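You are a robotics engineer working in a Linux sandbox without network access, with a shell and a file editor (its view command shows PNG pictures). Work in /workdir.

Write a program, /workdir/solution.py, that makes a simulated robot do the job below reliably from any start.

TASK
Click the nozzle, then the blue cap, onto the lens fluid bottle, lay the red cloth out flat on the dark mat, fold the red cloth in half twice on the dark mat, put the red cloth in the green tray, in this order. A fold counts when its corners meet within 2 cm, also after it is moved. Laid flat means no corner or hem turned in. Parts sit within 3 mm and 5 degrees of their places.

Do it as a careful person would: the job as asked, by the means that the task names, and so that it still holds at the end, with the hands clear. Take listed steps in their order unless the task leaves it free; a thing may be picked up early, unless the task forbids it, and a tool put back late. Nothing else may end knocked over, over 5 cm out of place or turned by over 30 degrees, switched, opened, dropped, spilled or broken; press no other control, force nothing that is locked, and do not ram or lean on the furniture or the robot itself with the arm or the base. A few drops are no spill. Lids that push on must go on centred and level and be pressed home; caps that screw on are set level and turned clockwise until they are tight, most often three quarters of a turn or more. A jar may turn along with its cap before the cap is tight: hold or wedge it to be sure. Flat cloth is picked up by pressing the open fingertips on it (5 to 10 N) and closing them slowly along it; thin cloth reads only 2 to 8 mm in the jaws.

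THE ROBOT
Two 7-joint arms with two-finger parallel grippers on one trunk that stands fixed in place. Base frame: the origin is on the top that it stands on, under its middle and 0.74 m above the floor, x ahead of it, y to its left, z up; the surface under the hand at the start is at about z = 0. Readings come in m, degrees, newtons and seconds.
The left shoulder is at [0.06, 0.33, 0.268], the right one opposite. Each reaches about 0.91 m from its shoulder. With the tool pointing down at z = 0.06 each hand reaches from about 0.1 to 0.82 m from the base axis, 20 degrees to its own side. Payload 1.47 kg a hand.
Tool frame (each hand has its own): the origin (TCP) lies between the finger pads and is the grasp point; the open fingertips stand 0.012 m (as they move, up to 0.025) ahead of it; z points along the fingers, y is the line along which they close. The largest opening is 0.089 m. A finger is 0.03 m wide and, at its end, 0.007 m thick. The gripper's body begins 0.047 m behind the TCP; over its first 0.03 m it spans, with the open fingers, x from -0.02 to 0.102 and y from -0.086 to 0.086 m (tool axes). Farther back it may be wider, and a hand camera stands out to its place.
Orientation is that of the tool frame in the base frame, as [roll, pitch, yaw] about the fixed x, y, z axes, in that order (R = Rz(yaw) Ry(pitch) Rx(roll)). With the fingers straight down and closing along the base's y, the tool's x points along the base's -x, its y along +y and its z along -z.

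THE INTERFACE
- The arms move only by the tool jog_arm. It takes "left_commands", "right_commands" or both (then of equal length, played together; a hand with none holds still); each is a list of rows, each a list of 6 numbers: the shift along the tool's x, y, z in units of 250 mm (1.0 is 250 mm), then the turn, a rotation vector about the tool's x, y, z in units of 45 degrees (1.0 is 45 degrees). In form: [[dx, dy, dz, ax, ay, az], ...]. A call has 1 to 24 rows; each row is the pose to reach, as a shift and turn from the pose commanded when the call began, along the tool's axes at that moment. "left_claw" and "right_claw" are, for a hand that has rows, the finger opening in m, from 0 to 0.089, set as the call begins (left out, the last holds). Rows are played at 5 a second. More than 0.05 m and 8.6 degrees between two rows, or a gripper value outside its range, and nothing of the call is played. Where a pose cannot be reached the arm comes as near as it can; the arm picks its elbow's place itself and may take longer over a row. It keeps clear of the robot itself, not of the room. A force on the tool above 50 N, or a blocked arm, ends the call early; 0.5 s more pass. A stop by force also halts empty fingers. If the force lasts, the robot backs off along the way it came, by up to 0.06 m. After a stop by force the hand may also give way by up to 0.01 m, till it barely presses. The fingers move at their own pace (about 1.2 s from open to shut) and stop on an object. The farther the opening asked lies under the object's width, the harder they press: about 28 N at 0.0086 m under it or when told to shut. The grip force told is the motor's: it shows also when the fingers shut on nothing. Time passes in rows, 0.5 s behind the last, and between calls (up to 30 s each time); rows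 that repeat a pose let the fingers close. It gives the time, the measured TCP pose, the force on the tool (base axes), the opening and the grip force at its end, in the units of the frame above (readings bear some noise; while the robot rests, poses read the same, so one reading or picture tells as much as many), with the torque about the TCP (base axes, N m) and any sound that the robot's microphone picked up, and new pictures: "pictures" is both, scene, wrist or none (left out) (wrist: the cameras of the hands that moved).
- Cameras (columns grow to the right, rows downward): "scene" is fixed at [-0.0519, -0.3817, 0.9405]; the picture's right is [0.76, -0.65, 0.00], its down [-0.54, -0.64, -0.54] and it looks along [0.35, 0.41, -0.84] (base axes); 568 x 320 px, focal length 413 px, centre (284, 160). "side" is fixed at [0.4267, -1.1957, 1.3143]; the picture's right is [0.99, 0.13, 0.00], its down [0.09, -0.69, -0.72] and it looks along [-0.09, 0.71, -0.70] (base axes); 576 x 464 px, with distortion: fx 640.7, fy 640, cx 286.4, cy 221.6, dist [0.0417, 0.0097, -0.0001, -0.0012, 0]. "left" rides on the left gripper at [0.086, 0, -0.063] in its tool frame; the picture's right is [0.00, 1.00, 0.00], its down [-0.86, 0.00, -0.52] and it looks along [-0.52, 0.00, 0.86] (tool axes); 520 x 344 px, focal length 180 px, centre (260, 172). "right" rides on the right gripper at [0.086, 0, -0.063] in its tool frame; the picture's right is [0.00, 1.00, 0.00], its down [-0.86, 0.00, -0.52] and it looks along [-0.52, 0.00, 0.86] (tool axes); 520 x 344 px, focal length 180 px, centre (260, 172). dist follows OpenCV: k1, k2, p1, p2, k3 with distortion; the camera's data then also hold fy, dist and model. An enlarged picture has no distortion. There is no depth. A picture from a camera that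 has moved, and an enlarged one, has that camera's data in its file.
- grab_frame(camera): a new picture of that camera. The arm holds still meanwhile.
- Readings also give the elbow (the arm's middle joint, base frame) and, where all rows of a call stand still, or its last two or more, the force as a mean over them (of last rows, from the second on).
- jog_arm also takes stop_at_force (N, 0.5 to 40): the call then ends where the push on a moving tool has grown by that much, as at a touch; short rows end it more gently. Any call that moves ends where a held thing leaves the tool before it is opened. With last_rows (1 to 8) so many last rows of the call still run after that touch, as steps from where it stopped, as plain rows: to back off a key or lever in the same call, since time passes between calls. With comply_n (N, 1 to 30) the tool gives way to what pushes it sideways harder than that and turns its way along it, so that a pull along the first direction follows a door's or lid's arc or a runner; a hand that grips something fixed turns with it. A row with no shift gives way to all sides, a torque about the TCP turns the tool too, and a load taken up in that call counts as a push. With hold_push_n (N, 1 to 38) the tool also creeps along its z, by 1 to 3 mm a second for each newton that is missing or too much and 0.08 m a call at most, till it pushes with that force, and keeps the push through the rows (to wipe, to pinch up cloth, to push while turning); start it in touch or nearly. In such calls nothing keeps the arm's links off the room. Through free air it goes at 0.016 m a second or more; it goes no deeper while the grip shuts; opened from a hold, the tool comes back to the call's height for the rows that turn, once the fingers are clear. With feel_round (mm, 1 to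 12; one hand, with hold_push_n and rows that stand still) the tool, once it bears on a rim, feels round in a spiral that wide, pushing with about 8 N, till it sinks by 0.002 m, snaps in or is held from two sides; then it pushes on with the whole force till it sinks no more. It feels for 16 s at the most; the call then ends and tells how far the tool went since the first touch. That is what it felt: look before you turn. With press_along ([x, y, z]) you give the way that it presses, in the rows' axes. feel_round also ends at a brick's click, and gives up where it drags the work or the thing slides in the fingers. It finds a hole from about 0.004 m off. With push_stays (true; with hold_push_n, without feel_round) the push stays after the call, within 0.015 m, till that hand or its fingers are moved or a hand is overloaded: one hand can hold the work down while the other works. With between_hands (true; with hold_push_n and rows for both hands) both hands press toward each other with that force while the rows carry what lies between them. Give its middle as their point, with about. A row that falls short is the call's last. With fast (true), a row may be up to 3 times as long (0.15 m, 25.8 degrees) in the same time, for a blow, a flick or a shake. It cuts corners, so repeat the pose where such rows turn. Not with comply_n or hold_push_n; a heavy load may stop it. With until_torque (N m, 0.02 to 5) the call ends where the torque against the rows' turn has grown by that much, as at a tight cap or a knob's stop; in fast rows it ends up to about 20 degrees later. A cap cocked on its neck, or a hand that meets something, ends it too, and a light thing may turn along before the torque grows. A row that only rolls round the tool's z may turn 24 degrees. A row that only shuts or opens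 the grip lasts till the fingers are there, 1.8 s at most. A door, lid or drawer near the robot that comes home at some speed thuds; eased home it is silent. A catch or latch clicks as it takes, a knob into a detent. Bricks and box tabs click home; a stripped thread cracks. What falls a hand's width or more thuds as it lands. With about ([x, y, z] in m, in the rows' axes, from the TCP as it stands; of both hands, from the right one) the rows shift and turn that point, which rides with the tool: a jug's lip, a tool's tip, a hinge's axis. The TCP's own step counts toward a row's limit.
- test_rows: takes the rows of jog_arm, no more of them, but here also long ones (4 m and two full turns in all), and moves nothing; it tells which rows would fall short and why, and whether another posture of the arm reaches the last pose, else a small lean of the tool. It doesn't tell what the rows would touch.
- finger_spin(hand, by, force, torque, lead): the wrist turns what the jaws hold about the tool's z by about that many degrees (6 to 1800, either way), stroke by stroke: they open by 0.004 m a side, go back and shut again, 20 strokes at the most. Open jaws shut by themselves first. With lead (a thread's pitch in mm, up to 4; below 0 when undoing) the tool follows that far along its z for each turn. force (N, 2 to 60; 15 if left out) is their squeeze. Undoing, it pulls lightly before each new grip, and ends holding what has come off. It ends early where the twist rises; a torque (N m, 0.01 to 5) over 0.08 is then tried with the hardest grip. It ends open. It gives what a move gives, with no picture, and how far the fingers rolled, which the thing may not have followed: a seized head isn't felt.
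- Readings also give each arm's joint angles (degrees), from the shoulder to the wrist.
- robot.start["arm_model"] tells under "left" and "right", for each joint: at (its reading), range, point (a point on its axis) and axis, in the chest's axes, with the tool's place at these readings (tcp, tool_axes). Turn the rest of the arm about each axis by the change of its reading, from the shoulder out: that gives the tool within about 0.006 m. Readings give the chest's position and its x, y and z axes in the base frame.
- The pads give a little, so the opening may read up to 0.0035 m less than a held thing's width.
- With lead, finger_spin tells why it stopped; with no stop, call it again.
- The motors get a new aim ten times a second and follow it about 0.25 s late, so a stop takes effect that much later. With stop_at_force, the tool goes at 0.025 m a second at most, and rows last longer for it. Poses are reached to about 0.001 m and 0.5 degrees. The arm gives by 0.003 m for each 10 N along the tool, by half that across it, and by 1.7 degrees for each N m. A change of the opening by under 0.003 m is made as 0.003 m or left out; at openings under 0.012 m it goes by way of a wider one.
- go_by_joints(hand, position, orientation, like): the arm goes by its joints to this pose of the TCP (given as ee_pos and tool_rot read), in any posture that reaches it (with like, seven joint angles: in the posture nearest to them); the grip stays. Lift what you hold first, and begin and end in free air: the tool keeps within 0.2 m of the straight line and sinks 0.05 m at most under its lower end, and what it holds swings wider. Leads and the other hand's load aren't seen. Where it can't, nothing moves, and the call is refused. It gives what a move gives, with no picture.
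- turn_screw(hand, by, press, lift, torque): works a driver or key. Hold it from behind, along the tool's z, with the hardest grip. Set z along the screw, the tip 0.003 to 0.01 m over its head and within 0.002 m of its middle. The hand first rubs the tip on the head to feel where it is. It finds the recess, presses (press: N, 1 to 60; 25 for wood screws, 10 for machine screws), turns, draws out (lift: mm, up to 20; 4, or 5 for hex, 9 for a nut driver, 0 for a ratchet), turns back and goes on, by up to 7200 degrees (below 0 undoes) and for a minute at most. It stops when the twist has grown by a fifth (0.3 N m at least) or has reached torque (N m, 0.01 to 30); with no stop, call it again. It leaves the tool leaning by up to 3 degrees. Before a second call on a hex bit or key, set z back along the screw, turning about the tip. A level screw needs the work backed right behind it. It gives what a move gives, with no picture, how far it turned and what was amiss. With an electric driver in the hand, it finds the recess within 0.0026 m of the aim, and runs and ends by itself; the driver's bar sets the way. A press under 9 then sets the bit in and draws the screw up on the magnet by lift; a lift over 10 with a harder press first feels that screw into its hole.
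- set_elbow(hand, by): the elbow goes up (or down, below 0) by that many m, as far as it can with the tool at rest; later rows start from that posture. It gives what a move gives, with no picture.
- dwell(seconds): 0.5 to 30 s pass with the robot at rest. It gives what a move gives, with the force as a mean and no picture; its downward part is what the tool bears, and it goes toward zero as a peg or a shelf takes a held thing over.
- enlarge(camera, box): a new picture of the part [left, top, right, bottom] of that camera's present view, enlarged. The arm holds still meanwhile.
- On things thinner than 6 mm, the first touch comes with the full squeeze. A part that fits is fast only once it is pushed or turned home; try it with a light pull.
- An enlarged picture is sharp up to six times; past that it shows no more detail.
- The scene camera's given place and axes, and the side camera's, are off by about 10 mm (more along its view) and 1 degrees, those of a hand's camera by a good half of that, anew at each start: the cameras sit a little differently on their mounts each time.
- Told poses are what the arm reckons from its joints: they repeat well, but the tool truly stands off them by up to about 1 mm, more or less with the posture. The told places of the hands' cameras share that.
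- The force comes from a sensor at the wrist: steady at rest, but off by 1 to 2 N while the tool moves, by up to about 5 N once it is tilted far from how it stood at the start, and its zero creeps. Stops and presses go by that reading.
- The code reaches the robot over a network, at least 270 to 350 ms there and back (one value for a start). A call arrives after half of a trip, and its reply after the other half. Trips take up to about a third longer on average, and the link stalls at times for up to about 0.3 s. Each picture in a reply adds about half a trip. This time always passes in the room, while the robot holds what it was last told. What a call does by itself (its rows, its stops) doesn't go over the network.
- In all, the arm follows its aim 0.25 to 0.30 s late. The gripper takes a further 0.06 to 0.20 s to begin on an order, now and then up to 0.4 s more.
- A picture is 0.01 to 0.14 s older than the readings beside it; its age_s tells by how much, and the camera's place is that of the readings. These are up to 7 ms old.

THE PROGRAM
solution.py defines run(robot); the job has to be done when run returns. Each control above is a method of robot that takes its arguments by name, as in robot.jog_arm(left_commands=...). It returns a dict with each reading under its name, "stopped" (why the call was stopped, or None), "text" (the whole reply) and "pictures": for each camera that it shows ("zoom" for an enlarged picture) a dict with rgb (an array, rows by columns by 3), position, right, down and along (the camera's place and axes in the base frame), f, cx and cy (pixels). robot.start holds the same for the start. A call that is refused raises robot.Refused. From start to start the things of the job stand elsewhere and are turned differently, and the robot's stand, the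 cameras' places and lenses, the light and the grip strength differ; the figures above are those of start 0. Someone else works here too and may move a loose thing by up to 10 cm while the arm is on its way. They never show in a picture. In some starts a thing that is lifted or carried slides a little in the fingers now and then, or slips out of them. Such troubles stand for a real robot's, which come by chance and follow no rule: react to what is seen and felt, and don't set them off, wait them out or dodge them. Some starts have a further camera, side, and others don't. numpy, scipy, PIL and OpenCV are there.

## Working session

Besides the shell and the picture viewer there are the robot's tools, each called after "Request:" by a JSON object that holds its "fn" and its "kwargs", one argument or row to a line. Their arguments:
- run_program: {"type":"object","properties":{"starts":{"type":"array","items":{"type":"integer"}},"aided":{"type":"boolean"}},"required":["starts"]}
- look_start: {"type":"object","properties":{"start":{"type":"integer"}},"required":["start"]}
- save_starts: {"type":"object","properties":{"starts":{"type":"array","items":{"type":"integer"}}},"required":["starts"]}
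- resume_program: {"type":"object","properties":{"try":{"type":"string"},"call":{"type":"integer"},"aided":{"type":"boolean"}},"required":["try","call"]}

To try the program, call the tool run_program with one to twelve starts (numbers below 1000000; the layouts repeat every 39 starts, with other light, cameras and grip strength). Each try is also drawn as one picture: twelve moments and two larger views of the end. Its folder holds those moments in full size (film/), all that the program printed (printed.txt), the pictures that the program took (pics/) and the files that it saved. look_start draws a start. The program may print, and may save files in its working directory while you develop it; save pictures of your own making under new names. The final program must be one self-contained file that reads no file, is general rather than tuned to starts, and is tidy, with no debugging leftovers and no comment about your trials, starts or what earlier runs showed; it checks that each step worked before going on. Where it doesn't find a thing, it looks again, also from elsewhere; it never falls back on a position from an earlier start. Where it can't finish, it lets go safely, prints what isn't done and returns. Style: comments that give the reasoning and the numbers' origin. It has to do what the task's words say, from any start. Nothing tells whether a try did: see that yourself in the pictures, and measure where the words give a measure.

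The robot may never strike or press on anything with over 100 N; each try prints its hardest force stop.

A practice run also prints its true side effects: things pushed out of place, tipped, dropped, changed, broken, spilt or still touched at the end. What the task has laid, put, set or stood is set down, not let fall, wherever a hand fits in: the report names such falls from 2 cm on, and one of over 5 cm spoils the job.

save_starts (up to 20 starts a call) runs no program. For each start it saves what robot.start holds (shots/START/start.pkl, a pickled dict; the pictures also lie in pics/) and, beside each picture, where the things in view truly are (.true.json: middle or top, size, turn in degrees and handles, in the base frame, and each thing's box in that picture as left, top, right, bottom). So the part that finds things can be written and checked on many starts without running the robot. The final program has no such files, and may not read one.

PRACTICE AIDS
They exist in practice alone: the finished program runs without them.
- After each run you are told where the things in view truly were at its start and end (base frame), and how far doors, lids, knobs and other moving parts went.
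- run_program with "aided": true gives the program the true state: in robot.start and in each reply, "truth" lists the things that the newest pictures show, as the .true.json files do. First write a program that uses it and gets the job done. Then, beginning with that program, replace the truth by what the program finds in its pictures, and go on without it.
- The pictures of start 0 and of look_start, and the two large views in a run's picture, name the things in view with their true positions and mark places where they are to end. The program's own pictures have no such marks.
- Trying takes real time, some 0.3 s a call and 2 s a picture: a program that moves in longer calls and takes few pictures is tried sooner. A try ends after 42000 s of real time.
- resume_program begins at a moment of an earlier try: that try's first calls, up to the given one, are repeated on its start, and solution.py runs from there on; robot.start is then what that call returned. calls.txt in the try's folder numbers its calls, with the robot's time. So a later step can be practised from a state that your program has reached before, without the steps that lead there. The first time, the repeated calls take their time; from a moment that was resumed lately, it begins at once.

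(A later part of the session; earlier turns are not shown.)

```bash
cd /workdir && cat dev/vision.py && ls runs | tail -15 && ls tools
```

```text
CAMERA_IN_TOOL = np.array([0.086, 0.0, -0.063])
MAT_SIZE = (0.45, 0.50)


class Picture:
    """A picture and its camera; the mount's error (turn, then shift, in camera axes) is taken out."""

    def __init__(self, data, mount=np.zeros(6)):
        self.data = data
        self.rgb, self.blurred = data["rgb"], {}
        told = np.stack([data["right"], data["down"], data["along"]], axis=1).astype(float)
        told = Rotation.from_matrix(told).as_matrix()
        self.axes = told @ Rotation.from_rotvec(mount[:3]).as_matrix()
        self.position = np.asarray(data["position"], float) + told @ mount[3:]
        self.f = float(data["f"])
        # The told centre counts from the picture's edge, array indices from the first pixel's middle.
        self.centre = np.array([data["cx"], data["cy"]], float) - 0.5

    def project(self, points):
        local = (np.asarray(points, float) - self.position) @ self.axes
        return self.centre + self.f * local[..., :2] / np.maximum(local[..., 2:], 1e-4)

    def ray(self, pixels):
        flat = (np.asarray(pixels, float) - self.centre) / self.f
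        return np.concatenate([flat, np.ones_like(flat[..., :1])], axis=-1) @ self.axes.T

    def on_plane(self, pixels, z):
        """Where the rays of these pixels meet the level plane at height z (x and y)."""
        ray = self.ray(pixels)
        return self.position[:2] + ray[..., :2] * (z - self.position[2]) / ray[..., 2:]

    def shows(self, pixels, margin=1):
        height, width = self.rgb.shape[:2]
        return ((pixels[..., 0] >= margin) & (pixels[..., 0] <= width - 1 - margin)
                & (pixels[..., 1] >= margin) & (pixels[..., 1] <= height - 1 - margin))

    def clear_of_fingers(self, pixels):
        """False for the wedge low in a hand camera's view that the open fingers can cover."""
        flat = (pixels - self.centre) / self.f
        u, v = np.abs(flat[..., 0]), flat[..., 1]
        return (v < 0.19) | ((u < 0.33) & (v < 0.6))

    def sample(self, pixels):
        """Colours (floats) at these pixels; black outside the picture."""
        shape = pixels.shape[:-1]
        flat = pixels.reshape(-1, 2)
        planes = [ndimage.map_coordinates(self.rgb[..., k], [flat[:, 1], flat[:, 0]], order=1, output=float)
                  for k in range(3)]
        return np.stack(planes, axis=-1).reshape(*shape, 3)

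    def contrast(self, pixels, across, blur):
        """How much the colours to both sides of a grid of pixels differ, as a ratio (so shade matters little)."""
        blur = round(max(blur, 1.0) * 2) / 2
        if blur not in self.blurred:
            self.blurred[blur] = cv2.GaussianBlur(np.log(self.rgb.astype(np.float32) + 12), (0, 0), blur)
        a, b = (cv2.remap(self.blurred[blur], (pixels + side * across).astype(np.float32), None, cv2.INTER_LINEAR,
                          borderMode=cv2.BORDER_REPLICATE) for side in (-1, 1))
        return np.linalg.norm(a - b, axis=-1)


def at_height(xy, z):
    xy = np.asarray(xy, float)
    return np.concatenate([xy, np.full_like(xy[..., :1], z)], axis=-1)


class Plan:
    """A picture redrawn as seen from straight above, for things at height z; columns run along x."""

    def __init__(self, picture, low, high, step, z=0.0):
        self.low, self.step = np.asarray(low, float), step
        x, y = np.meshgrid(np.arange(low[0], high[0], step), np.arange(low[1], high[1], step))
        pixels = picture.project(at_height(np.stack([x, y], axis=-1), z))
        self.seen = picture.shows(pixels) & picture.clear_of_fingers(pixels)
        self.rgb = cv2.remap(picture.rgb.astype(np.float32), pixels.astype(np.float32), None, cv2.INTER_LINEAR)

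    def place(self, cells):
        return self.low + np.asarray(cells, float) * self.step

    def cell(self, xy):
        return (np.asarray(xy, float) - self.low) / self.step

    def sample(self, grid):
        """Colours at a two-dimensional grid of places."""
        return cv2.remap(self.rgb, self.cell(grid).astype(np.float32), None, cv2.INTER_LINEAR)


def camera_over(hand, xy, height, yaw, lean=15.0):
    """The pose that puts the hand's camera over xy.

    The camera looks 31 degrees toward the fingers; with a lean of 15 degrees it sees about 29
    degrees to either side of straight down before the picture ends or the fingers begin.
    """
    pose = Pose(xy, height, wrist_yaw(hand, xy, yaw), heading(yaw) * lean)
    p = pose.p - pose.R @ CAMERA_IN_TOOL
    return pose.but(xy=p, z=p[2])


class Rectangle:
    """A rectangle on the table: its middle, the azimuth of its first axis and its two sizes."""

    def __init__(self, middle, yaw, size):
        self.middle, self.yaw, self.size = np.array(middle, float), float(yaw), np.array(size, float)
        self.axes = np.array([heading(yaw), heading(yaw + 90)])

    @staticmethod
    def around(points):
        middle, size, yaw = cv2.minAreaRect((np.asarray(points) * 1000).astype(np.float32))
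        quarter_turns = round(yaw / 90)
        return Rectangle(np.array(middle) / 1000, yaw - 90 * quarter_turns,
                         np.roll(size, quarter_turns) / 1000)

    def corners(self):
        """Counterclockwise."""
        return self.middle + np.array([[1, 1], [-1, 1], [-1, -1], [1, -1]]) * self.size / 2 @ self.axes

    def outside(self, xy):
        """How far a point lies outside (below 0: inside)."""
        over = np.abs((np.asarray(xy) - self.middle) @ self.axes.T) - self.size / 2
        return np.linalg.norm(np.maximum(over, 0), axis=-1) + np.minimum(over.max(axis=-1), 0)


def warmth(rgb):
    """Red against blue, free of brightness: about 0.1 on the wooden table, below 0 on the mat."""
    return (rgb[..., 0] - rgb[..., 2]) / (rgb.sum(axis=-1) + 10)


def greenness(rgb):
    return (rgb[..., 1] - np.maximum(rgb[..., 0], rgb[..., 2])) / (rgb.sum(axis=-1) + 10)


def redness(rgb):
    return (rgb[..., 0] - np.maximum(rgb[..., 1], rgb[..., 2])) / (rgb.sum(axis=-1) + 10)


def disc(radius):
    return cv2.getStructuringElement(cv2.MORPH_ELLIPSE, (2 * radius + 1, 2 * radius + 1))


def blobs(mask):
    """The connected parts of a mask, the largest first."""
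    count, labels, stats, _ = cv2.connectedComponentsWithStats(mask.astype(np.uint8), connectivity=4)
    for label in 1 + np.argsort(-stats[1:, cv2.CC_STAT_AREA]):
        yield labels == label


def outline(mask):
    contours, _ = cv2.findContours(mask.astype(np.uint8), cv2.RETR_EXTERNAL, cv2.CHAIN_APPROX_NONE)
    return max(contours, key=len)[:, 0].astype(float)


def find_mat(pictures):
    """The mat, roughly: the place where a rectangle of its size covers most of what is both dark and cool."""
    plans = [Plan(picture, (0.05, -0.35), (0.75, 0.65), 0.004) for picture in pictures]
    votes = np.zeros(plans[0].seen.shape, np.float32)
    for plan in plans:
        rgb = cv2.GaussianBlur(plan.rgb, (0, 0), 1)
        plain = plan.seen & (greenness(rgb) < 0.05) & (redness(rgb) < 0.15)
        level = np.clip(128 + 500 * warmth(rgb), 0, 255).astype(np.uint8)
        cool = level <= cv2.threshold(level[plain], 0, 255, cv2.THRESH_OTSU)[0]
        dark = rgb.mean(axis=-1) < 1.8 * np.median(rgb.mean(axis=-1)[plain & cool])
        votes += np.where(cool & dark, 1, -1) * plain
    offsets, fits = np.moveaxis(np.mgrid[-90:91, -90:91][::-1], 0, -1) * plans[0].step, []
    for yaw in range(-10, 11, 2):
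        stencil = (Rectangle((0, 0), yaw, MAT_SIZE).outside(offsets) < 0).astype(np.float32)
        cover = cv2.filter2D(np.sign(votes), -1, stencil / stencil.sum(), borderType=cv2.BORDER_CONSTANT)
        _, share, _, cell = cv2.minMaxLoc(cover)
        fits.append((share, Rectangle(plans[0].place(cell), yaw, MAT_SIZE)))
    share, mat = max(fits, key=lambda fit: fit[0])
    return mat if share > 0.5 else None


def mat_edge_pixels(picture, mat, reach):
    """Pixels on the mat's four edges, searched up to `reach` to either side of where they should be."""
    corners, pixels, sides = mat.corners(), [], []
    offsets = np.arange(-reach - 0.008, reach + 0.008, 0.0005)
    for side in range(4):
        a, b = corners[side], corners[(side + 1) % 4]
        outward = -left_of(unit(b - a))
        for share in np.linspace(0.04, 0.96, 36):
            line = picture.project(at_height(a + (b - a) * share + offsets[:, None] * outward, 0.0))
            if not np.all(picture.shows(line, 3) & picture.clear_of_fingers(line)):
                continue
            rgb = picture.sample(line)
            inner, outer = rgb[:8].mean(axis=0), rgb[-8:].mean(axis=0)
            if not 0.08 < warmth(outer) - warmth(inner) < 0.3 or outer.sum() < 1.15 * inner.sum():
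                continue
            # The edge is where the colour has gone half the way from the mat's to the table's.
            part = (rgb - inner) @ (outer - inner) / np.sum((outer - inner) ** 2)
            k = int(np.argmax(part > 0.5))
            if np.abs(rgb - inner - part[:, None] * (outer - inner)).max() > 0.2 * np.linalg.norm(outer - inner) \
                    or part[k:].min() < 0.45 or k == 0:
                continue
            pixels.append(line[k - 1] + (line[k] - line[k - 1]) * (0.5 - part[k - 1]) / (part[k] - part[k - 1]))
            sides.append(side)
    return np.reshape(pixels, (-1, 2)), np.array(sides, int)


def calibrate(views, mat):
    """Fit both hand cameras' mount errors, and the mat, to the mat's edges in (hand, picture) views.

    Seen with the wrist turned different ways, the edges only agree when the mounts are right.
    Returns the mounts, the mat and the typical error in pixels.
    """
    def unpack(x):
        return {"left": x[:6], "right": x[6:12]}, Rectangle(x[12:14], np.degrees(x[14]), x[15:17])

    def residuals(x, edges):
        mounts, rectangle = unpack(x)
        # The mounts are told to be good to some 0.6 degrees and 6 mm.
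        parts = [x[:12] / np.tile([0.01, 0.01, 0.01, 0.006, 0.006, 0.006], 2), (rectangle.size - MAT_SIZE) / 0.001]
        for (hand, data), (pixels, sides) in zip(views, edges):
            ends = Picture(data, mounts[hand]).project(at_height(rectangle.corners(), 0.0))
            along = np.roll(ends, -1, axis=0) - ends
            across = along[:, ::-1] * [1, -1] / np.linalg.norm(along, axis=1, keepdims=True)
            parts.append(np.sum((pixels - ends[sides]) * across[sides], axis=1) / 0.4)
        return np.concatenate(parts)

    x = np.concatenate([np.zeros(12), mat.middle, [np.radians(mat.yaw)], mat.size])
    for reach in (0.025, 0.008, 0.003):
        mounts, mat = unpack(x)
        edges = [mat_edge_pixels(Picture(data, mounts[hand]), mat, reach) for hand, data in views]
        fit = optimize.least_squares(residuals, x, args=(edges,), loss="soft_l1", x_scale=0.01)
        x = fit.x
    mounts, mat = unpack(x)
    return mounts, mat, float(np.median(np.abs(fit.fun[14:])) * 0.4) if len(fit.fun) > 150 else np.inf
048_start6
048_start8
048_start9
049_start1
049_start10
049_start15
049_start18
049_start19
049_start2
049_start26
049_start3
049_start4
049_start6
049_start7
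049_start9
armgap.py
c0.py
common.py
crop.py
dry.py
f2.py
flatfeat.py
flow.py
grid.py
grips.py
lag.py
lay.py
ld.py
mesh.py
mont.py
phase.py
pinches.py
plan.py
seq.py
sheet.py
steps.py
t_cal.py
t_cal2.py
t_m.py
t_mat.py
t_plan.py
tips.py
top.py
vs.py
```

```bash
cd /workdir && cat tools/flatfeat.py tools/flow.py tools/dry.py && cat /tmp/d2.py 2>/dev/null | head -30
```

```text
import sys; runs=sys.argv[1]; sys.argv=['x']; exec(open('/workdir/tools/dry.py').read().split("if __name__")[0])
R=[]
for f in sorted(glob.glob('/workdir/runs/%s*/data.pkl'%runs)):
  st=int(f.split('start')[1].split('/')[0]); b=Dry(st); fl=Flattener(b)
  for d in pickle.load(open(f,'rb')):
    if 'mid' not in d or d['tag']!='flat' or d['truth']['lies_open']<.935: continue
    sh=find_cloth(Picture(d['pic'],d['mount']),b.room.mat,d['mid'],0.26); C=np.array(d['truth']['own_corners'])
    D=[dist(C[i,:2],C[j,:2]) for i,j in ((0,1),(1,2),(2,3),(3,0),(0,2),(1,3))]
    # farthest outline point toward each corner
    P=np.array([sh.line[np.argmax(sh.line@unit(c-sh.middle))] for c in sh.corners])
    err=max(np.linalg.norm(C[:,:2]-p,axis=1).min() for p in P)
    sides=np.linalg.norm(P-np.roll(P,1,0),axis=1); dg=np.linalg.norm(P[:2]-P[2:],axis=1)
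    quad=(sh.corners*1000).astype(np.float32); dev=np.array([cv2.pointPolygonTest(quad,tuple(map(float,p*1000)),True) for p in sh.line])
    R.append((min(D[:4]),f[15:18],st,d['n'],d['truth']['lies_open'],min(D[4:]),abs(D[4]-D[5]),C[:,2].max(),err,sh.area/SIDE**2,max(fl.faults(sh))[0],sh.missing.max(),sides.min(),dg.min(),np.ptp(dg),-dev.min(),dev.max()))
print('tside run st n open tdiag tdd z | err area fault miss side diag dd out in')
for r in sorted(R,key=lambda r:r[5]): print('%.0f %s %d #%d %.2f %.0f %.0f %.0f | %.0f %.3f %.0f %.0f  %.0f %.0f %.0f  %.0f %.0f'%(r[0]*1e3,*r[1:5],*[x*1e3 for x in r[5:9]],r[9],*[x*1e3 for x in r[10:15]],*r[15:]))
import sys,glob,re
for d in sorted(glob.glob(f'/workdir/runs/{sys.argv[1]}*'),key=lambda d:(len(d),d)):
    o=[]
    for l in open(d+'/log.txt'):
        w=l.split()
        if not w: continue
        if w[0]=='LOOK': o.append('| %.2f'%float(w[w.index('open')+1]))
        elif w[0]=='PAIR': o.append('p'+w[1][0]+w[2][0]+('o' if w[-1]=='True' else ''))
        elif w[0]=='SWEEP': o.append('x' if float(w[2])<0 else 'sw')
        elif w[0]=='PINCH': o.append('('+' '.join('%.0f'%(float(x)*1e4) for x in re.findall(r"t', ([0-9.]+)",l))+')')
        elif w[0]=='TAUT': o.append('t'+w[1][2:4])
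        elif w[0]=='PICK' and w[1] in('first','deep'): o.append(w[2])
        elif w[0]=='PICK' and w[1]=='pre': o.append('P' if w[2]=='1' else 'L')
        elif w[0]=='EXC': o.append('EXC')
        elif w[0]=='STAGE': o.append('<'+' '.join(w[1:])+'>')
    print(d.split('start')[1]+':',re.sub(r'(x ){2,}','xx ',' '.join(o)))
import sys,json,glob,time,os,pickle,collections
os.chdir('/tmp'); g={}; exec(open('/workdir/solution.py').read(),g); globals().update(g)
out=[]; g['LOG']=lambda *a:out.append(' '.join(map(str,a)))
for n in ('mark','offsets','sort_corners','keep','peek'): g[n]=lambda *a,**k:None
g['ORDER'][:]=[None,1]
class Dry(Bench):
    def __init__(s,start):
        T={}
        for f in glob.glob(f'/workdir/shots/{start%39}/pics/*.true.json'):
            for t in json.load(open(f))['things']: T[t['name']]=t
        r=s.room=Room(); r.mat=Rectangle(T['dark mat']['top'][:2],0,(0.45,0.5)); r.tray=Rectangle(T['green tray']['centre'][:2],T['green tray']['yaw'],(0.222,0.222)); r.things=dict(bottle=np.array(T['lens fluid bottle']['centre'][:2]),cloth=0)
        s.parking={'left':Pose((0.26,max(0.48,r.mat.middle[1]+0.36)),0.28,10),'right':Pose((0.33,-0.27),0.30,0)}; s.aim=dict(s.parking); s.worst=1; s.reading=collections.defaultdict(float)
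    def play(s,paths,claw=None,**o):
        for i in range(0,len(next(iter(paths.values()))),2):
            m=s.room.margin({**s.aim,**{h:p[i] for h,p in paths.items()}})
            if m<s.worst: s.worst=m; s.at={h:(p[i].p.round(2),round(p[i].yaw)) for h,p in paths.items()}
        for h,p in paths.items(): s.aim[h]=p[-1]
        return True
    def go(s,h,p): s.aim[h]=p; return True
    def can_go(s,g): return True
    def touch(s,h,p,t=0): s.aim[h]=p
    def opening(s,h): return 0.003
if __name__=='__main__':
  for f in sorted(glob.glob('/workdir/runs/%s*/data.pkl'%sys.argv[1])):
    st=int(f.split('start')[1].split('/')[0]); row=[]
    for d in pickle.load(open(f,'rb')):
        if 'mid' not in d: continue
        b=Dry(st); sh=find_cloth(Picture(d['pic'],d['mount']),b.room.mat,d['mid'],0.26); C=np.array(d['truth']['own_corners'])
        for t in sh.tips: q=np.linalg.norm(C[:,:2]-t.xy,axis=1); t.k=int(np.argmin(q)) if q.min()<0.011 else None
        b=Dry(st); fl=Flattener(b); fo=Folder(b); out.clear(); V.now['stand']=True; t0=time.time()
        fo.view=lambda tag:sh
        if d['tag']=='strip': r=('F2' if fo.fold_again(sh,heading(35)) is not None else 'noF2')
        elif d['tag']=='packet': r=('T'+[l for l in out if l.startswith('CARRY')][0][10:] if fo.to_tray(sh,heading(-60)) is not None else 'noT')
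        elif d['tag']=='flat':
            it=iter([sh]); fl.view=lambda tag:next(it)
            try: fl.lay_flat(); r='F1' if fo.fold_once(sh) is not None else 'noF1'
            except StopIteration:
                p=[l for l in out if l.startswith(('PAIR','SWEEP','SLIDE'))]; r=('sw'+'x'*(len(p)-1) if p[-1].startswith('SW') else 'SLIDE' if p[-1].startswith('SL') else 'p'+''.join(x[0] for x in p[-1].split()[1:3])+('o' if 'True' in p[-1] else '')) if p else 'fetch'
        else: continue
        if len(row)>15 and r[0] in 'ps': continue
        row.append('%.2f:%s%s%s'%(d['truth']['lies_open'],r,'{%d}'%(time.time()-t0) if time.time()-t0>4 else '','(%d)'%(b.worst*1000) if b.worst<-0.005 else ''))
        if b.worst<-0.008 and len(sys.argv)>2: print('    ',row[-1],b.at)
    print(st,*row)
import sys; sys.argv=['x','048','v']
src=open('/workdir/tools/dry.py').read().replace("if 'mid' not in d: continue","if 'mid' not in d or d['tag']!='strip': continue")
exec(src)
```

```bash
cd /workdir && cat > tools/f1.py <<'EOF'
# accepted flats vs fold-1 outcome
import sys,glob,re
for run in sys.argv[1:]:
    for d in sorted(glob.glob(f'runs/{run}_start*')):
        try: L=open(d+'/log.txt').read().split('\n')
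        except: continue
        look=skew=None; out=None
        for l in L:
            if l.startswith('LOOK') and ' flat ' in l: look=l
            if l.startswith('SKEW'): skew=l
            if l.startswith('FOLD1'):
                m=re.search(r'area (\S+) open (\S+) top (\S+) sides (\[.*?\]) miss (\[.*?\]) d (\[.*?\])',look)
                out=[d[5:],m[1],m[2],m[3],re.sub(r'[. ]+',' ',m[5]),m[6].replace(',',''),re.sub(r'0\.(\d\d\d)\d?',r'\1',skew[5:]) if skew else '']
            if out and l.startswith('OFF released 1'):
                m=re.search(r'e (\[.*?\]) u (\[.*?\]) z (\[.*?\]).*spread (\d+)',l); e=eval(m[1]); u=eval(m[2])
                print(*out,'| p',e[1]-e[0],e[3]-e[2],'du',u[1]-u[0],u[3]-u[2],'S',m[4]); out=None
EOF
python3 tools/f1.py 044 045 046 047 048 049
```

```text
044_start1 1.039 0.99 0.008 [5 7 3 2 ] [294 289 289 289 412 410] [0.42   409] | p -2 -5 du 1 7 S 8
044_start10 1.028 0.98 0.012 [-1 7 -2 11 ] [278 282 292 290 415 392] [416 412] | p -8 5 du 1 10 S 11
044_start13 0.992 0.97 0.009 [5 3 2 0 ] [285 281 296 292 409 406] [408 406] | p -4 -3 du 8 0 S 9
044_start15 1.007 0.96 0.009 [ 4 -4 3 7 ] [291 285 291 292 414 406] [409 409] | p -7 -6 du 8 2 S 10
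044_start17 1.036 0.96 0.012 [ 3 6 3 -2 ] [286 284 290 292 404 411] [417 415 ] | p 0 -2 du 0 -1 S 4
044_start20 1.034 0.99 0.007 [-0 1 2 5 ] [296 291 296 294 418 415] [413 417] | p -4 -10 du 5 4 S 11
044_start27 1.018 0.97 0.008 [0 6 4 2 ] [291 284 291 291 410 407] [412  412] | p 3 3 du 1 2 S 4
044_start8 1.040 0.99 0.008 [4 3 1 3 ] [293 289 297 294 413 416] [418  414] | p -2 2 du -1 -4 S 4
044_start9 1.021 1.0 0.007 [ 2 2 -1 4 ] [291 294 291 296 419 409] [414 410] | p -1 -4 du -6 -7 S 8
045_start11 0.992 0.95 0.008 [ 9 -1 1 4 ] [292 281 291 286 415 399] [404 409] | p -7 4 du 7 -1 S 9
045_start12 1.013 0.97 0.008 [7 1 4 2 ] [290 291 291 284 413 405] [411 413] | p -8 -1 du 4 1 S 10
045_start14 1.032 1.0 0.007 [ 0 4 4 -1 ] [295 295 291 296 417 416] [415 413] | p -2 1 du -3 -3 S 4
045_start18 1.020 0.97 0.007 [8 8 2 4 ] [288 290 288 284 411 402] [415 411] | p -6 -4 du -5 -3 S 7
045_start19 1.021 0.97 0.007 [ 4 -3 -1 1 ] [291 292 292 297 413 416] [413  404] | p -8 -1 du -4 -3 S 11
045_start21 0.995 0.96 0.013 [ 9 7 4 -0 ] [287 279 281 288 404 399] [410 406] | p 1 -3 du -3 -2 S 7
045_start22 1.018 0.98 0.007 [ 2 1 4 -2 ] [293 294 295 290 419 410] [407 414] | p -1 -1 du 6 6 S 6
045_start3 1.025 0.99 0.007 [2 2 1 2 ] [297 295 295 292 415 418] [413  413] | p -2 1 du -1 -2 S 2
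045_start4 0.990 0.94 0.014 [ 4 2 5 -0 ] [287 281 293 290 411 403] [409 404] | p -4 -2 du 1 8 S 10
045_start6 1.047 0.99 0.008 [4 1 1 0 ] [291 294 293 293 417 411] [420 414] | p -2 2 du 2 1 S 8
045_start7 1.042 1.0 0.009 [ 3 6 -2 3 ] [288 298 292 288 413 412] [416 417] | p -2 2 du -6 -2 S 8
046_start11 1.016 0.98 0.006 [-1 6 2 5 ] [291 291 292 290 417 407] [413 409] | p -3 0 du -7 -9 S 9
046_start14 1.025 0.98 0.008 [ 4 2 -2 -0 ] [288 290 297 292 415 411] [412 413] | p -4 -1 du 7 -1 S 8
046_start19 1.017 0.98 0.009 [3 7 5 7 ] [289 288 282 291 410 404] [412 412] | p -7 -4 du -9 -6 S 11
046_start21 1.024 0.98 0.008 [ 2 -0 2 3 ] [290 294 286 296 412 413] [414 411] | p -6 -2 du 1 -4 S 6
046_start25 1.026 0.98 0.01 [6 0 1 3 ] [286 286 296 291 416 404] [413 414] | p -6 -2 du 0 -2 S 8
046_start26 1.022 0.98 0.008 [8 1 3 2 ] [292 283 294 295 414 408] [413 412] | p -13 -1 du 7 2 S 16
046_start28 1.018 0.98 0.008 [3 4 4 3 ] [296 286 291 293 412 413] [414 409] | p -15 0 du -1 -3 S 15
046_start7 1.033 0.98 0.006 [ 3 5 2 -1 ] [291 291 293 291 413 412] [414 415] | p -3 -5 du -1 -1 S 5
047_start11 1.008 0.98 0.008 [-3 4 5 3 ] [288 293 290 294 413 411] [411 405] | p 0 4 du -4 -3 S 5
047_start14 1.036 0.99 0.006 [1 1 2 1 ] [292 292 294 294 414 415] [418 406] | p -2 2 du -4 1 S 5
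047_start19 1.019 0.98 0.011 [ 5 -2 0 3 ] [291 291 294 285 412 408] [410 413] | p -2 5 du -3 3 S 15
047_start21 1.016 0.98 0.01 [5 3 5 2 ] [288 294 286 289 407 411] [413 406] | p -4 2 du 1 -3 S 4
047_start23 0.990 0.94 0.009 [ 4 -2 0 8 ] [287 285 279 293 406 403] [406 406] | p -3 -4 du -3 -2 S 11
047_start25 1.001 0.96 0.01 [2 1 6 5 ] [284 288 285 283 401 405] [411 407] | p 3 -2 du -3 1 S 6
047_start26 1.000 0.96 0.011 [ 5 8 -0 4 ] [294 290 292 279 410 406] [406 412] | p -1 13 du -3 -2 S 13
047_start3 1.020 0.98 0.007 [2 5 5 4 ] [289 291 291 288 411 408] [415  410] | p -1 3 du -4 -6 S 7
047_start7 0.987 0.94 0.011 [-0 5 11 3 ] [276 278 288 286 409 388] [407 403] | p 33 -1 du 6 9 S 34
048_start1 1.026 0.98 0.007 [-2 7 -1 4 ] [292 286 294 292 414 409] [413 409 ] | p -5 2 du 2 0 S 6
048_start1 1.035 0.99 0.011 [5 8 1 2 ] [291 286 295 291 409 413] [411 407] | p -5 -3 du 0 -1 S 4
048_start10 1.017 0.97 0.007 [-1 6 3 5 ] [293 288 290 290 414 408] [407 409 ] | p 3 -1 du 8 3 S 8
048_start10 1.008 0.96 0.012 [5 3 6 5 ] [285 289 287 290 404 410] [402 407] | p 2 -2 du -3 4 S 6
048_start15 1.030 0.99 0.006 [4 3 2 0 ] [290 291 298 291 417 411] [409 413 ] | p -3 2 du 6 -3 S 7
048_start17 1.034 0.97 0.018 [ 5 5 -2 2 ] [296 294 278 280 411 401] [413 409] | p -8 -2 du 0 -5 S 14
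048_start17 1.048 0.98 0.021 [ 9 1 4 -1 ] [292 294 276 283 409 400] [412 414] | p -4 -16 du 5 -15 S 27
048_start18 1.013 0.97 0.009 [-2 4 0 4 ] [294 288 291 293 416 408] [409 412] | p 4 -4 du 9 10 S 10
048_start2 0.997 0.94 0.011 [ 3 -0 -1 7 ] [289 282 296 290 409 409] [408 408] | p 2 -15 du 11 11 S 19
048_start2 1.010 0.96 0.01 [5 7 0 3 ] [294 277 287 286 404 406] [404 405] | p -2 -4 du 3 -3 S 5
048_start4 1.024 0.98 0.006 [-2 1 2 -0 ] [291 296 292 296 418 412] [417 412] | p -1 3 du -7 -4 S 8
048_start6 1.032 0.97 0.013 [ 4 0 5 -2 ] [293 290 295 290 415 411] [410 416 ] | p -3 2 du -2 3 S 5
048_start6 1.026 0.97 0.009 [5 5 2 1 ] [296 282 290 292 414 406] [406 411] | p -3 -1 du 3 1 S 4
048_start6 1.005 0.95 0.009 [ 3 1 4 -0 ] [282 298 283 285 407 405] [407 406] | p -3 -53 du 8 -39 S 66
048_start8 1.040 0.98 0.013 [2 3 0 3 ] [290 289 294 293 415 409] [414 411] | p 4 -2 du -8 -2 S 18
048_start9 1.008 0.98 0.009 [3 1 3 2 ] [290 289 284 294 413 406] [406 406] | p 0 1 du 6 5 S 10
049_start1 1.007 0.96 0.014 [ 4 6 3 -1 ] [292 290 280 295 414 404] [406 413] | p -1 32 du -8 -9 S 35
049_start10 1.024 0.97 0.009 [3 3 3 4 ] [284 290 295 288 409 409] [408 407] | p 0 1 du -3 -3 S 5
049_start15 1.016 0.98 0.007 [ 4 2 -1 1 ] [289 289 296 290 415 409] [406 411] | p -3 -6 du 7 2 S 8
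049_start18 0.998 0.94 0.008 [-4 6 3 2 ] [290 286 293 283 412 403] [404 410] | p 21 -1 du 18 15 S 27
049_start19 1.002 0.97 0.007 [-2 -1 8 3 ] [289 289 291 289 408 411] [406 405] | p -3 4 du -4 -3 S 6
049_start2 1.004 0.96 0.007 [ 2 5 -6 2 ] [290 287 299 289 413 411] [409 410] | p 1 -12 du 10 13 S 19
049_start26 1.024 0.98 0.005 [11 1 3 -0 ] [283 276 291 292 411 397] [405 409] | p -15 0 du 9 0 S 18
049_start3 1.013 0.98 0.013 [ 4 4 -2 1 ] [292 295 287 286 414 406] [407 409] | p -3 0 du 3 2 S 6
049_start4 1.025 0.98 0.015 [-1 2 -0 2 ] [289 291 292 294 416 408] [415 412] | p 2 0 du -12 -4 S 20
049_start6 1.041 0.99 0.009 [11 4 1 3 ] [294 289 281 278 412 395] [405 412] | p -17 1 du 16 1 S 23
049_start7 1.006 0.96 0.009 [-4 8 4 1 ] [289 287 292 285 408 407] [406 407] | p 3 5 du -3 -3 S 6
049_start9 1.026 0.99 0.009 [ 4 -1 4 2 ] [292 290 293 296 416 412] [410 411] | p -1 -1 du 3 2 S 6
```

```bash
cd /workdir && ls runs/049_start1/p_* runs/049_start10/p_* runs/049_start9/p_* runs/049_start4/p_* && cat tools/sheet.py && python3 tools/sheet.py 4 390 runs/049_start1/p_*{set,drawn,tent}.jpg runs/049_start1/p_*gathered.jpg runs/049_start9/p_*{set,drawn,tent}.jpg runs/049_start9/p_*gathered.jpg 2>&1 | tail -2
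```

```text
runs/049_start1/p_001_gathered.jpg
runs/049_start1/p_002_set.jpg
runs/049_start1/p_003_drawn.jpg
runs/049_start1/p_004_tent.jpg
runs/049_start10/p_001_gathered.jpg
runs/049_start10/p_002_set.jpg
runs/049_start10/p_003_drawn.jpg
runs/049_start10/p_004_tent.jpg
runs/049_start4/p_001_gathered.jpg
runs/049_start4/p_002_set.jpg
runs/049_start4/p_003_drawn.jpg
runs/049_start4/p_004_tent.jpg
runs/049_start9/p_001_gathered.jpg
runs/049_start9/p_002_set.jpg
runs/049_start9/p_003_drawn.jpg
runs/049_start9/p_004_tent.jpg
import sys,cv2,numpy as np,glob,os
def sheet(files,out,cols=3,w=520):
    ims=[]
    for f in files:
        im=cv2.imread(f) if isinstance(f,str) else f
        im=cv2.resize(im,(w,int(w*im.shape[0]/im.shape[1])),interpolation=cv2.INTER_AREA)
        if isinstance(f,str): cv2.putText(im,os.path.basename(f)[:-4],(4,14),0,0.45,(0,255,255),1)
        ims.append(im)
    rows=[]
    for i in range(0,len(ims),cols):
        r=ims[i:i+cols]; h=max(x.shape[0] for x in r)
        r=[np.pad(x,((0,h-x.shape[0]),(0,0),(0,0))) for x in r]
        while len(r)<cols: r.append(np.zeros_like(r[0]))
        rows.append(np.hstack(r))
    cv2.imwrite(out,np.vstack(rows))
if __name__=='__main__':
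    cols=int(sys.argv[1]); w=int(sys.argv[2])
    sheet(sys.argv[3:],'/workdir/views/s.png',cols,w)
```

View /workdir/views/s.png

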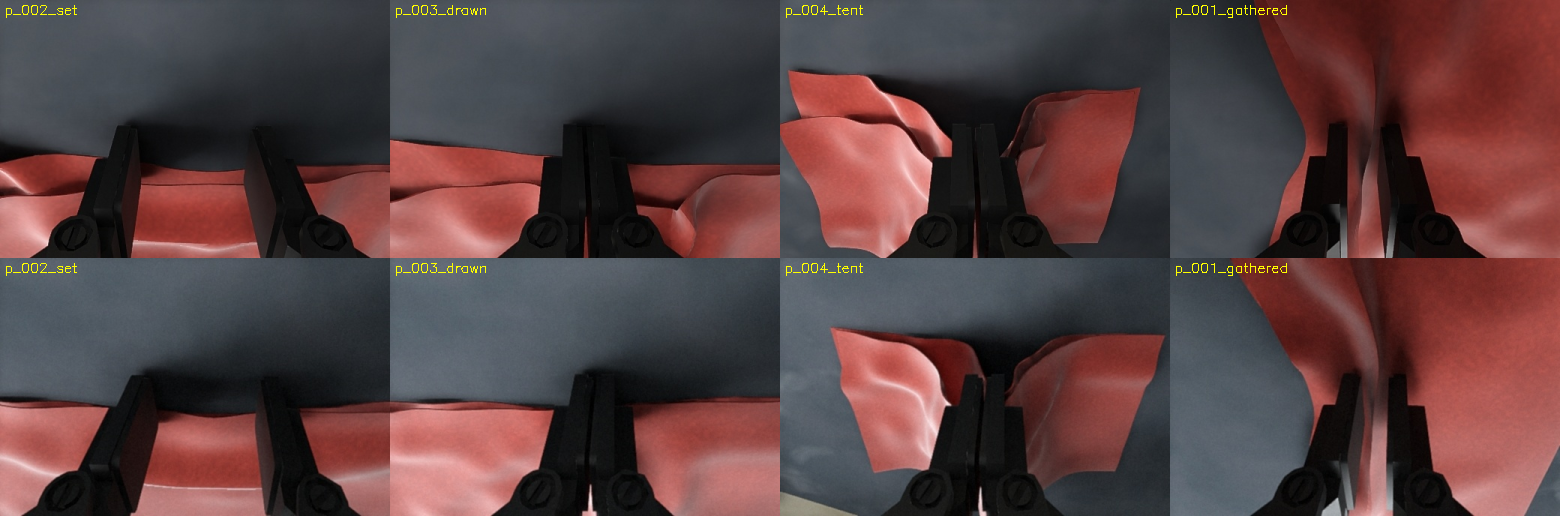

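```bash
cd /workdir && for s in 1 10 4 6 9 2 18; do echo "== $s"; grep -E "^(OFF|RAISE|PINCH|PICK (gather|overlap)|FOLD2|STAGE pack|STAGE tray)" runs/049_start$s/log.txt | awk '/OFF released 1/{f=1} f' | cut -c1-150 | sed 's/, / /g'; done | head -120
```

```text
== 1
OFF released 1 e [-140 -141 -147 -115] u [146 138 -142 -151] z [1 1 1 9] top 0.015 spread 35
OFF before 2 e [137 147 -143 -151] u [-74 -42 -54 -53]
PICK gather (2.5 0.013)
OFF gathered 2 e [332 347 71 64] u [-164 -134 -140 -139] z [1 10 1 1] top 0.017 spread 283
PICK overlap 0.007
FOLD2 room 0.011 lean [array([-5. -4.]) array([0. 0.])] ridge 37
OFF before 2 e [129 143 -137 -144] u [-86 -55 -64 -63]
RAISE 0 [('left' 0.0041) ('right' 0.0017)]
OFF drawn 2 e [120 133 -122 -127] u [-78 -44 -60 -61] z [1 6 2 1] top 0.028 spread 261
PINCH [('left' 0.0041 6.4) ('right' 0.0017 27.1)]
OFF tent 2 e [99 111 -97 -101] u [-76 -44 -63 -65] z [3 9 2 1] top 0.077 spread 213
OFF hung 2 e [17 26 -31 -26] u [-74 -55 -66 -62] z [40 42 44 42] top 0.183 spread 58
OFF laid 2 e [-140 -112 -147 -143] u [-74 -41 -60 -63] z [1 1 8 1] top 0.027 spread 43
OFF released 2 e [-130 -103 -135 -135] u [-75 -41 -62 -64] z [1 1 9 2] top 0.019 spread 43
STAGE packet spread 43
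== 10
OFF released 1 e [-138 -138 -131 -130] u [144 141 -147 -150] z [1 4 2 5] top 0.012 spread 5
OFF before 2 e [143 147 -145 -148] u [-62 -61 -57 -56]
PICK gather (1.2 0.004)
OFF gathered 2 e [342 345 70 66] u [-152 -151 -147 -146] z [1 3 3 1] top 0.016 spread 279
PICK overlap 0.004
FOLD2 room 0.011 lean [array([-5. -4.]) array([0. 0.])] ridge 37
OFF before 2 e [140 143 -140 -143] u [-67 -66 -62 -62]
RAISE 0 [('left' 0.0027) ('right' 0.0046)]
OFF drawn 2 e [124 124 -117 -128] u [-69 -69 -64 -63] z [1 4 5 1] top 0.027 spread 252
PINCH [('left' 0.0027 28.5) ('right' 0.0027 3.2)]
OFF tent 2 e [105 105 -85 -103] u [-64 -64 -69 -64] z [1 2 5 1] top 0.078 spread 208
OFF hung 2 e [1 14 -10 -11] u [-58 -55 -75 -58] z [33 39 70 31] top 0.184 spread 44
OFF laid 2 e [-146 -128 -122 -147] u [-58 -69 -71 -64] z [1 1 5 1] top 0.034 spread 27
OFF released 2 e [-139 -121 -116 -141] u [-58 -69 -71 -64] z [1 1 5 1] top 0.034 spread 26
STAGE packet spread 26
OFF c0 2 e [-446 -429 -425 -448] u [199 186 184 193] z [1 1 5 1] top 0.034 spread 26
PINCH [('right' 0.0019 27.9)]
OFF c1 2 e [-142 -126 -121 -144] u [-61 -73 -75 -65] z [1 1 5 1] top 0.034 spread 26
OFF c2 2 e [-165 -153 -148 -164] u [7 -10 -12 1] z [5 5 10 6] top 0.05 spread 26
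OFF c3 2 e [-181 -170 -166 -182] u [14 -3 -5 9] z [5 5 10 6] top 0.033 spread 25
STAGE tray spread 25
== 4
OFF released 1 e [-137 -135 -130 -130] u [148 136 -148 -152] z [1 18 1 4] top 0.018 spread 20
OFF before 2 e [146 150 -138 -150] u [-62 -61 -54 -56]
PICK gather (1.2 0.013)
OFF gathered 2 e [328 333 59 50] u [-117 -118 -112 -115] z [1 1 17 1] top 0.017 spread 284
PICK overlap 0.004
FOLD2 room 0.008 lean [array([-5. -4.]) array([0. 0.])] ridge 38
OFF before 2 e [139 145 -135 -145] u [-68 -69 -61 -64]
RAISE 0 [('left' 0.0029) ('right' 0.0015)]
OFF drawn 2 e [125 129 -113 -130] u [-66 -64 -63 -61] z [1 4 16 1] top 0.024 spread 260
PINCH [('left' 0.0025 28.1) ('right' 0.0021 27.7)]
OFF tent 2 e [99 105 -88 -105] u [-64 -61 -69 -68] z [1 3 16 1] top 0.08 spread 210
OFF hung 2 e [-5 9 -25 -10] u [-53 -67 -74 -62] z [34 40 65 34] top 0.186 spread 43
OFF laid 2 e [-150 -132 -126 -151] u [-49 -70 -71 -63] z [1 1 18 1] top 0.03 spread 37
OFF released 2 e [-143 -126 -121 -144] u [-49 -70 -70 -63] z [1 1 18 1] top 0.025 spread 34
STAGE packet spread 34
OFF c0 2 e [-478 -462 -458 -479] u [241 219 219 227] z [1 1 18 1] top 0.025 spread 34
PINCH [('right' 0.0021 27.6)]
OFF c1 2 e [-147 -131 -126 -149] u [-51 -72 -72 -65] z [1 1 18 1] top 0.036 spread 35
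OFF c2 2 e [-163 -149 -140 -165] u [-37 -61 -60 -50] z [5 5 22 5] top 0.032 spread 37
OFF c3 2 e [-183 -169 -160 -185] u [-36 -60 -59 -48] z [5 5 22 5] top 0.032 spread 37
STAGE tray spread 37
== 6
OFF released 1 e [-122 -139 -130 -129] u [130 146 -150 -149] z [1 2 2 4] top 0.008 spread 23
OFF before 2 e [147 146 -149 -133] u [-60 -60 -60 -44]
PICK gather (1.2 0.004)
OFF gathered 2 e [313 313 50 61] u [-110 -107 -115 -95] z [1 3 1 1] top 0.022 spread 264
PICK overlap 0.004
FOLD2 room 0.007 lean [array([-5. -4.]) array([0. 0.])] ridge 37
OFF before 2 e [134 134 -136 -122] u [-69 -66 -74 -56]
RAISE 0 [('left' 0.0028) ('right' 0.0088)]
OFF drawn 2 e [132 130 -121 -108] u [-59 -58 -74 -56] z [1 4 1 1] top 0.03 spread 253
PINCH [('left' 0.0028 28.4) ('right' 0.0088 14.6)]
OFF before 2 e [137 136 -136 -123] u [-69 -67 -70 -52]
PICK gather (1.2 0.004)
OFF gathered 2 e [314 313 47 60] u [-119 -116 -116 -97] z [1 3 1 1] top 0.021 spread 267
PICK overlap 0.004
FOLD2 room 0.005 lean [array([-5. -4.]) array([0. 0.])] ridge 38
OFF before 2 e [137 136 -138 -125] u [-72 -69 -74 -56]
RAISE 0 [('left' 0.0024) ('right' 0.002)]
OFF drawn 2 e [126 117 -117 -106] u [-68 -68 -76 -57] z [1 2 3 1] top 0.027 spread 243
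PINCH [('left' 0.0024 27.9) ('right' 0.002 27.5)]
OFF tent 2 e [100 90 -91 -81] u [-72 -73 -78 -58] z [1 1 1 1] top 0.082 spread 191
OFF hung 2 e [-3 -6 -14 -7] u [-63 -71 -69 -50] z [37 53 50 48] top 0.188 spread 22
OFF laid 2 e [-143 -123 -131 -131] u [-66 -78 -76 -52] z [2 4 3 2] top 0.038 spread 27
OFF released 2 e [-136 -116 -125 -124] u [-67 -78 -77 -52] z [2 4 3 2] top 0.029 spread 27
STAGE packet spread 27
OFF c0 2 e [-408 -389 -399 -394] u [254 241 243 267] z [2 4 3 2] top 0.029 spread 27
PINCH [('right' 0.002 27.8)]
OFF c1 2 e [-145 -127 -132 -131] u [-56 -71 -68 -45] z [2 4 3 2] top 0.044 spread 27
OFF c2 2 e [-156 -142 -147 -137] u [2 -16 -20 8] z [7 7 8 7] top 0.069 spread 29
OFF c3 2 e [-172 -159 -162 -153] u [11 -7 -11 17] z [7 7 8 7] top 0.034 spread 29
STAGE tray spread 29
== 9
OFF released 1 e [-138 -139 -131 -132] u [143 146 -147 -145] z [1 2 1 6] top 0.007 spread 6
OFF before 2 e [146 144 -147 -144] u [-62 -63 -68 -67]
PICK gather (2.5 0.013)
OFF gathered 2 e [339 337 65 68] u [-119 -119 -124 -122] z [1 4 2 1] top 0.017 spread 274
PICK overlap 0.007
FOLD2 room 0.009 lean [array([-5. -4.]) array([0. 0.])] ridge 36
OFF before 2 e [142 140 -144 -141] u [-68 -68 -70 -70]
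RAISE 0 [('left' 0.0027) ('right' 0.0015)]
OFF drawn 2 e [129 125 -127 -124] u [-63 -63 -70 -70] z [1 6 2 1] top 0.026 spread 256
PINCH [('left' 0.0027 27.8) ('right' 0.0013 28.0)]
OFF tent 2 e [101 97 -108 -105] u [-67 -66 -64 -63] z [1 2 2 1] top 0.082 spread 209
OFF hung 2 e [-3 12 -15 -12] u [-6 -51 -60 -4] z [3 35 36 7] top 0.182 spread 64
OFF laid 2 e [-178 -142 -148 -176] u [0 -52 -62 4] z [1 1 1 2] top 0.029 spread 72
OFF released 2 e [-170 -135 -140 -168] u [-1 -53 -62 4] z [1 1 2 2] top 0.026 spread 72
STAGE packet spread 72
== 2
OFF released 1 e [-137 -136 -117 -129] u [132 142 -163 -150] z [1 1 1 3] top 0.013 spread 19
OFF before 2 e [155 141 -151 -140] u [-53 -65 -55 -57]
PICK gather (1.2 0.013)
OFF gathered 2 e [337 314 43 50] u [-111 -123 -103 -106] z [1 3 1 1] top 0.017 spread 294
PICK overlap 0.004
FOLD2 room 0.005 lean [array([-2. -1.]) array([0. 0.])] ridge 38
OFF before 2 e [151 131 -146 -140] u [-61 -73 -55 -58]
RAISE 0 [('left' 0.0025) ('right' 0.0015)]
OFF drawn 2 e [141 110 -133 -126] u [-54 -71 -51 -54] z [1 3 1 1] top 0.024 spread 274
PINCH [('left' 0.0025 27.9) ('right' 0.0015 27.7)]
OFF tent 2 e [120 85 -120 -112] u [-50 -70 -43 -46] z [1 1 1 1] top 0.079 spread 240
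OFF hung 2 e [13 -17 -22 -34] u [6 -50 -55 8] z [1 60 33 1] top 0.185 spread 86
```

```bash
cd /workdir && cat > tools/f2b.py <<'EOF'
import sys,glob,re
def P(l):
    m=re.search(r'e (\[.*?\]) u (\[.*?\])(?: z (\[.*?\]))?',l); return [eval(x) if x else None for x in m.groups()]
rel=lambda v,k=0,s=1:' '.join('%3d'%(s*(x-v[k])) for x in v[1:])
print('relative to inner front: outer front, outer back, inner back (+ = longer)')
for run in sys.argv[2:]:
    for d in sorted(glob.glob(f'runs/{run}_start*'),key=lambda d:(len(d),d)):
        S={}
        for l in open(d+'/log.txt'):
            if l.startswith('OFF before 2'): S['b']=P(l)
            elif l.startswith('PINCH'): w=' '.join('%2.0f'%(float(x)*1e4) for x in re.findall(r"t', ([0-9.]+)",l))
            elif l.startswith('OFF hung 2'): S['h']=P(l); S['w']=w
            elif l.startswith('OFF released 2'):
                S['r']=P(l); sp=int(l.split()[-1]); b=S['b'][0]
                if sp<=int(sys.argv[1]): print('%-12s w %s | before %3d %3d p %3d %3d | hung z %s e %s | laid e %s u %s | %d'%(d[5:],S['w'],b[1]-b[0],b[3]-b[2],S['b'][1][1]-S['b'][1][0],S['b'][1][2]-S['b'][1][3],rel(S['h'][2],0,-1),rel(S['h'][0]),rel(S['r'][0],0,-1),rel(S['r'][1]),sp))
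EOF
python3 tools/f2b.py 35 037 039 044 045 046 047 048 049
```

```text
relative to inner front: outer front, outer back, inner back (+ = longer)
037_start1   w 29 31 | before   2  -8 p  -3  -3 | hung z   1  -4  16 e   6  -6   1 | laid e  -6   4  21 u  -5   3   9 | 30
037_start10  w 27 34 | before  -2   1 p  -8  -2 | hung z   1   0   3 e  17 -16  -6 | laid e  -7   1   4 u  -6  -5  -5 | 15
037_start15  w 27 32 | before  -1   5 p  -3  -9 | hung z -18 -16 -16 e   6 -25 -23 | laid e -27 -11 -13 u -14 -11  -3 | 31
037_start20  w 29 31 | before  -9  -3 p  -6   8 | hung z -23 -22 -21 e  48  -4  -4 | laid e -30 -20 -16 u -12  16  12 | 32
044_start9   w 25 32 | before   7  -6 p  -3  -1 | hung z  -2  -9   1 e  34 -25  -8 | laid e -14   1   6 u -13   0  -4 | 22
044_start15  w 24 41 | before  -7   3 p  -8  -4 | hung z  -5  -4  -3 e  12 -14  -6 | laid e -18   0  -1 u  -7  -3   0 | 19
044_start17  w 23 36 | before   0   0 p  -3   0 | hung z   0 -12  -5 e  11 -18  -4 | laid e  -8   0  -1 u  -8  -6 -10 | 11
044_start20  w 24 41 | before  -5   5 p  -8  -3 | hung z  -9  -6  -4 e   2 -12  -9 | laid e -12   1   1 u  -8  -3  -1 | 14
044_start27  w 16 32 | before  -2  -5 p   6   4 | hung z  -3  -7  -7 e   5 -62 -56 | laid e  -9   7   1 u   5  30  18 | 31
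045_start3   w 27 19 | before   2  -1 p   1  -2 | hung z  -3  -5  -5 e  40 -24 -11 | laid e -14   5   2 u  -6   6  19 | 30
045_start6   w 24 40 | before  -1   2 p   2  -2 | hung z -12  -7  -5 e  36 -11   0 | laid e -16   0   0 u  -4   1   2 | 17
045_start7   w 23 29 | before   1  -7 p   2  -2 | hung z  -1 -22   5 e  -1 -60 -45 | laid e  -9  -9   3 u   1  -1  -1 | 14
045_start14  w 24 40 | before   3  -3 p   1  -2 | hung z   1 -10  -3 e   9 -14 -14 | laid e  -9  -3   1 u  -5  -4  -6 | 10
045_start21  w 28 36 | before   2  -3 p  -4   1 | hung z  -3  -9   0 e  14 -16 -12 | laid e -14  -5  -2 u -10  -1  -4 | 17
045_start22  w 20 33 | before  -5   6 p  -1  -1 | hung z -12  -7  -3 e   5 -34 -29 | laid e -22   0   1 u  20   2   3 | 30
046_start7   w 23 29 | before   0  -1 p  -4  -3 | hung z  -1  -4  14 e   6 -34 -23 | laid e  -9   2  14 u  -4   2   7 | 25
046_start14  w 24 32 | before   2   7 p  -2  -3 | hung z -21 -23 -26 e  32 -16 -14 | laid e -25 -15 -22 u -17 -21 -18 | 30
046_start21  w 24 36 | before   4   0 p  -1  -6 | hung z  -1  -7   2 e   3 -32 -25 | laid e -12  -1   2 u  -8  -2  -2 | 15
046_start28  w 23 23 | before   3  -1 p   0 -15 | hung z   1 -25  -1 e  15 -38 -19 | laid e -12 -14   2 u -10 -14  -5 | 22
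047_start19  w 32 36 | before   0  -5 p  -1  -3 | hung z  -4  -4   2 e   9 -26 -20 | laid e -10  -2   3 u  -5  -1   1 | 15
047_start21  w 40 48 | before   3   1 p   2  -3 | hung z  -1  -9  -1 e   8 -31 -12 | laid e  -9   0   1 u  -1   2   0 | 10
047_start23  w 32 29 | before   3  -3 p   0   0 | hung z -12 -19 -19 e  -4 -17 -17 | laid e -19 -14 -16 u -22 -22 -23 | 28
047_start25  w 36 36 | before  -2  -6 p   1   2 | hung z -12 -15  -3 e   2 -15  -3 | laid e -12  -3   3 u   4   1  31 | 32
047_start26  w 24 48 | before  -2  -3 p   3  -3 | hung z  -7  -3   0 e  19  -9  -8 | laid e -15   2   3 u  -7   1   1 | 20
048_start1   w 19 19 | before   1   0 p  -3  -4 | hung z  -2  -9  -2 e  11 -16 -15 | laid e  -8  -1   1 u  -5  -3  -2 | 10
048_start2   w 21 21 | before   2   3 p  -4  -2 | hung z -12 -16   1 e  12 -14 -13 | laid e -19 -12   4 u -17 -13   0 | 29
048_start6   w 20 20 | before  -1   3 p  -1  -2 | hung z -18 -20 -21 e   6 -28 -24 | laid e -26 -10 -10 u -13 -12 -12 | 30
048_start10  w 19 19 | before  -5  -3 p  -1   2 | hung z -16 -32  -6 e   1  -9 -12 | laid e -20 -15   0 u -16 -13  -3 | 25
048_start18  w 19 19 | before  -8   2 p  -3   2 | hung z -17  -9   4 e   0 -18 -15 | laid e -22   4   9 u  -7  16  11 | 35
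049_start4   w 25 21 | before   6 -10 p  -1   3 | hung z  -6 -31   0 e  14 -20  -5 | laid e -17 -22   1 u -21 -21 -14 | 34
049_start6   w 24 20 | before  -1  13 p   3 -18 | hung z -16 -13 -11 e  -3 -11  -4 | laid e -20 -11 -12 u -11 -10  15 | 27
049_start10  w 27 27 | before   3  -3 p   1   0 | hung z  -6 -37   2 e  13 -11 -12 | laid e -18 -23   2 u -11 -13  -6 | 26
```

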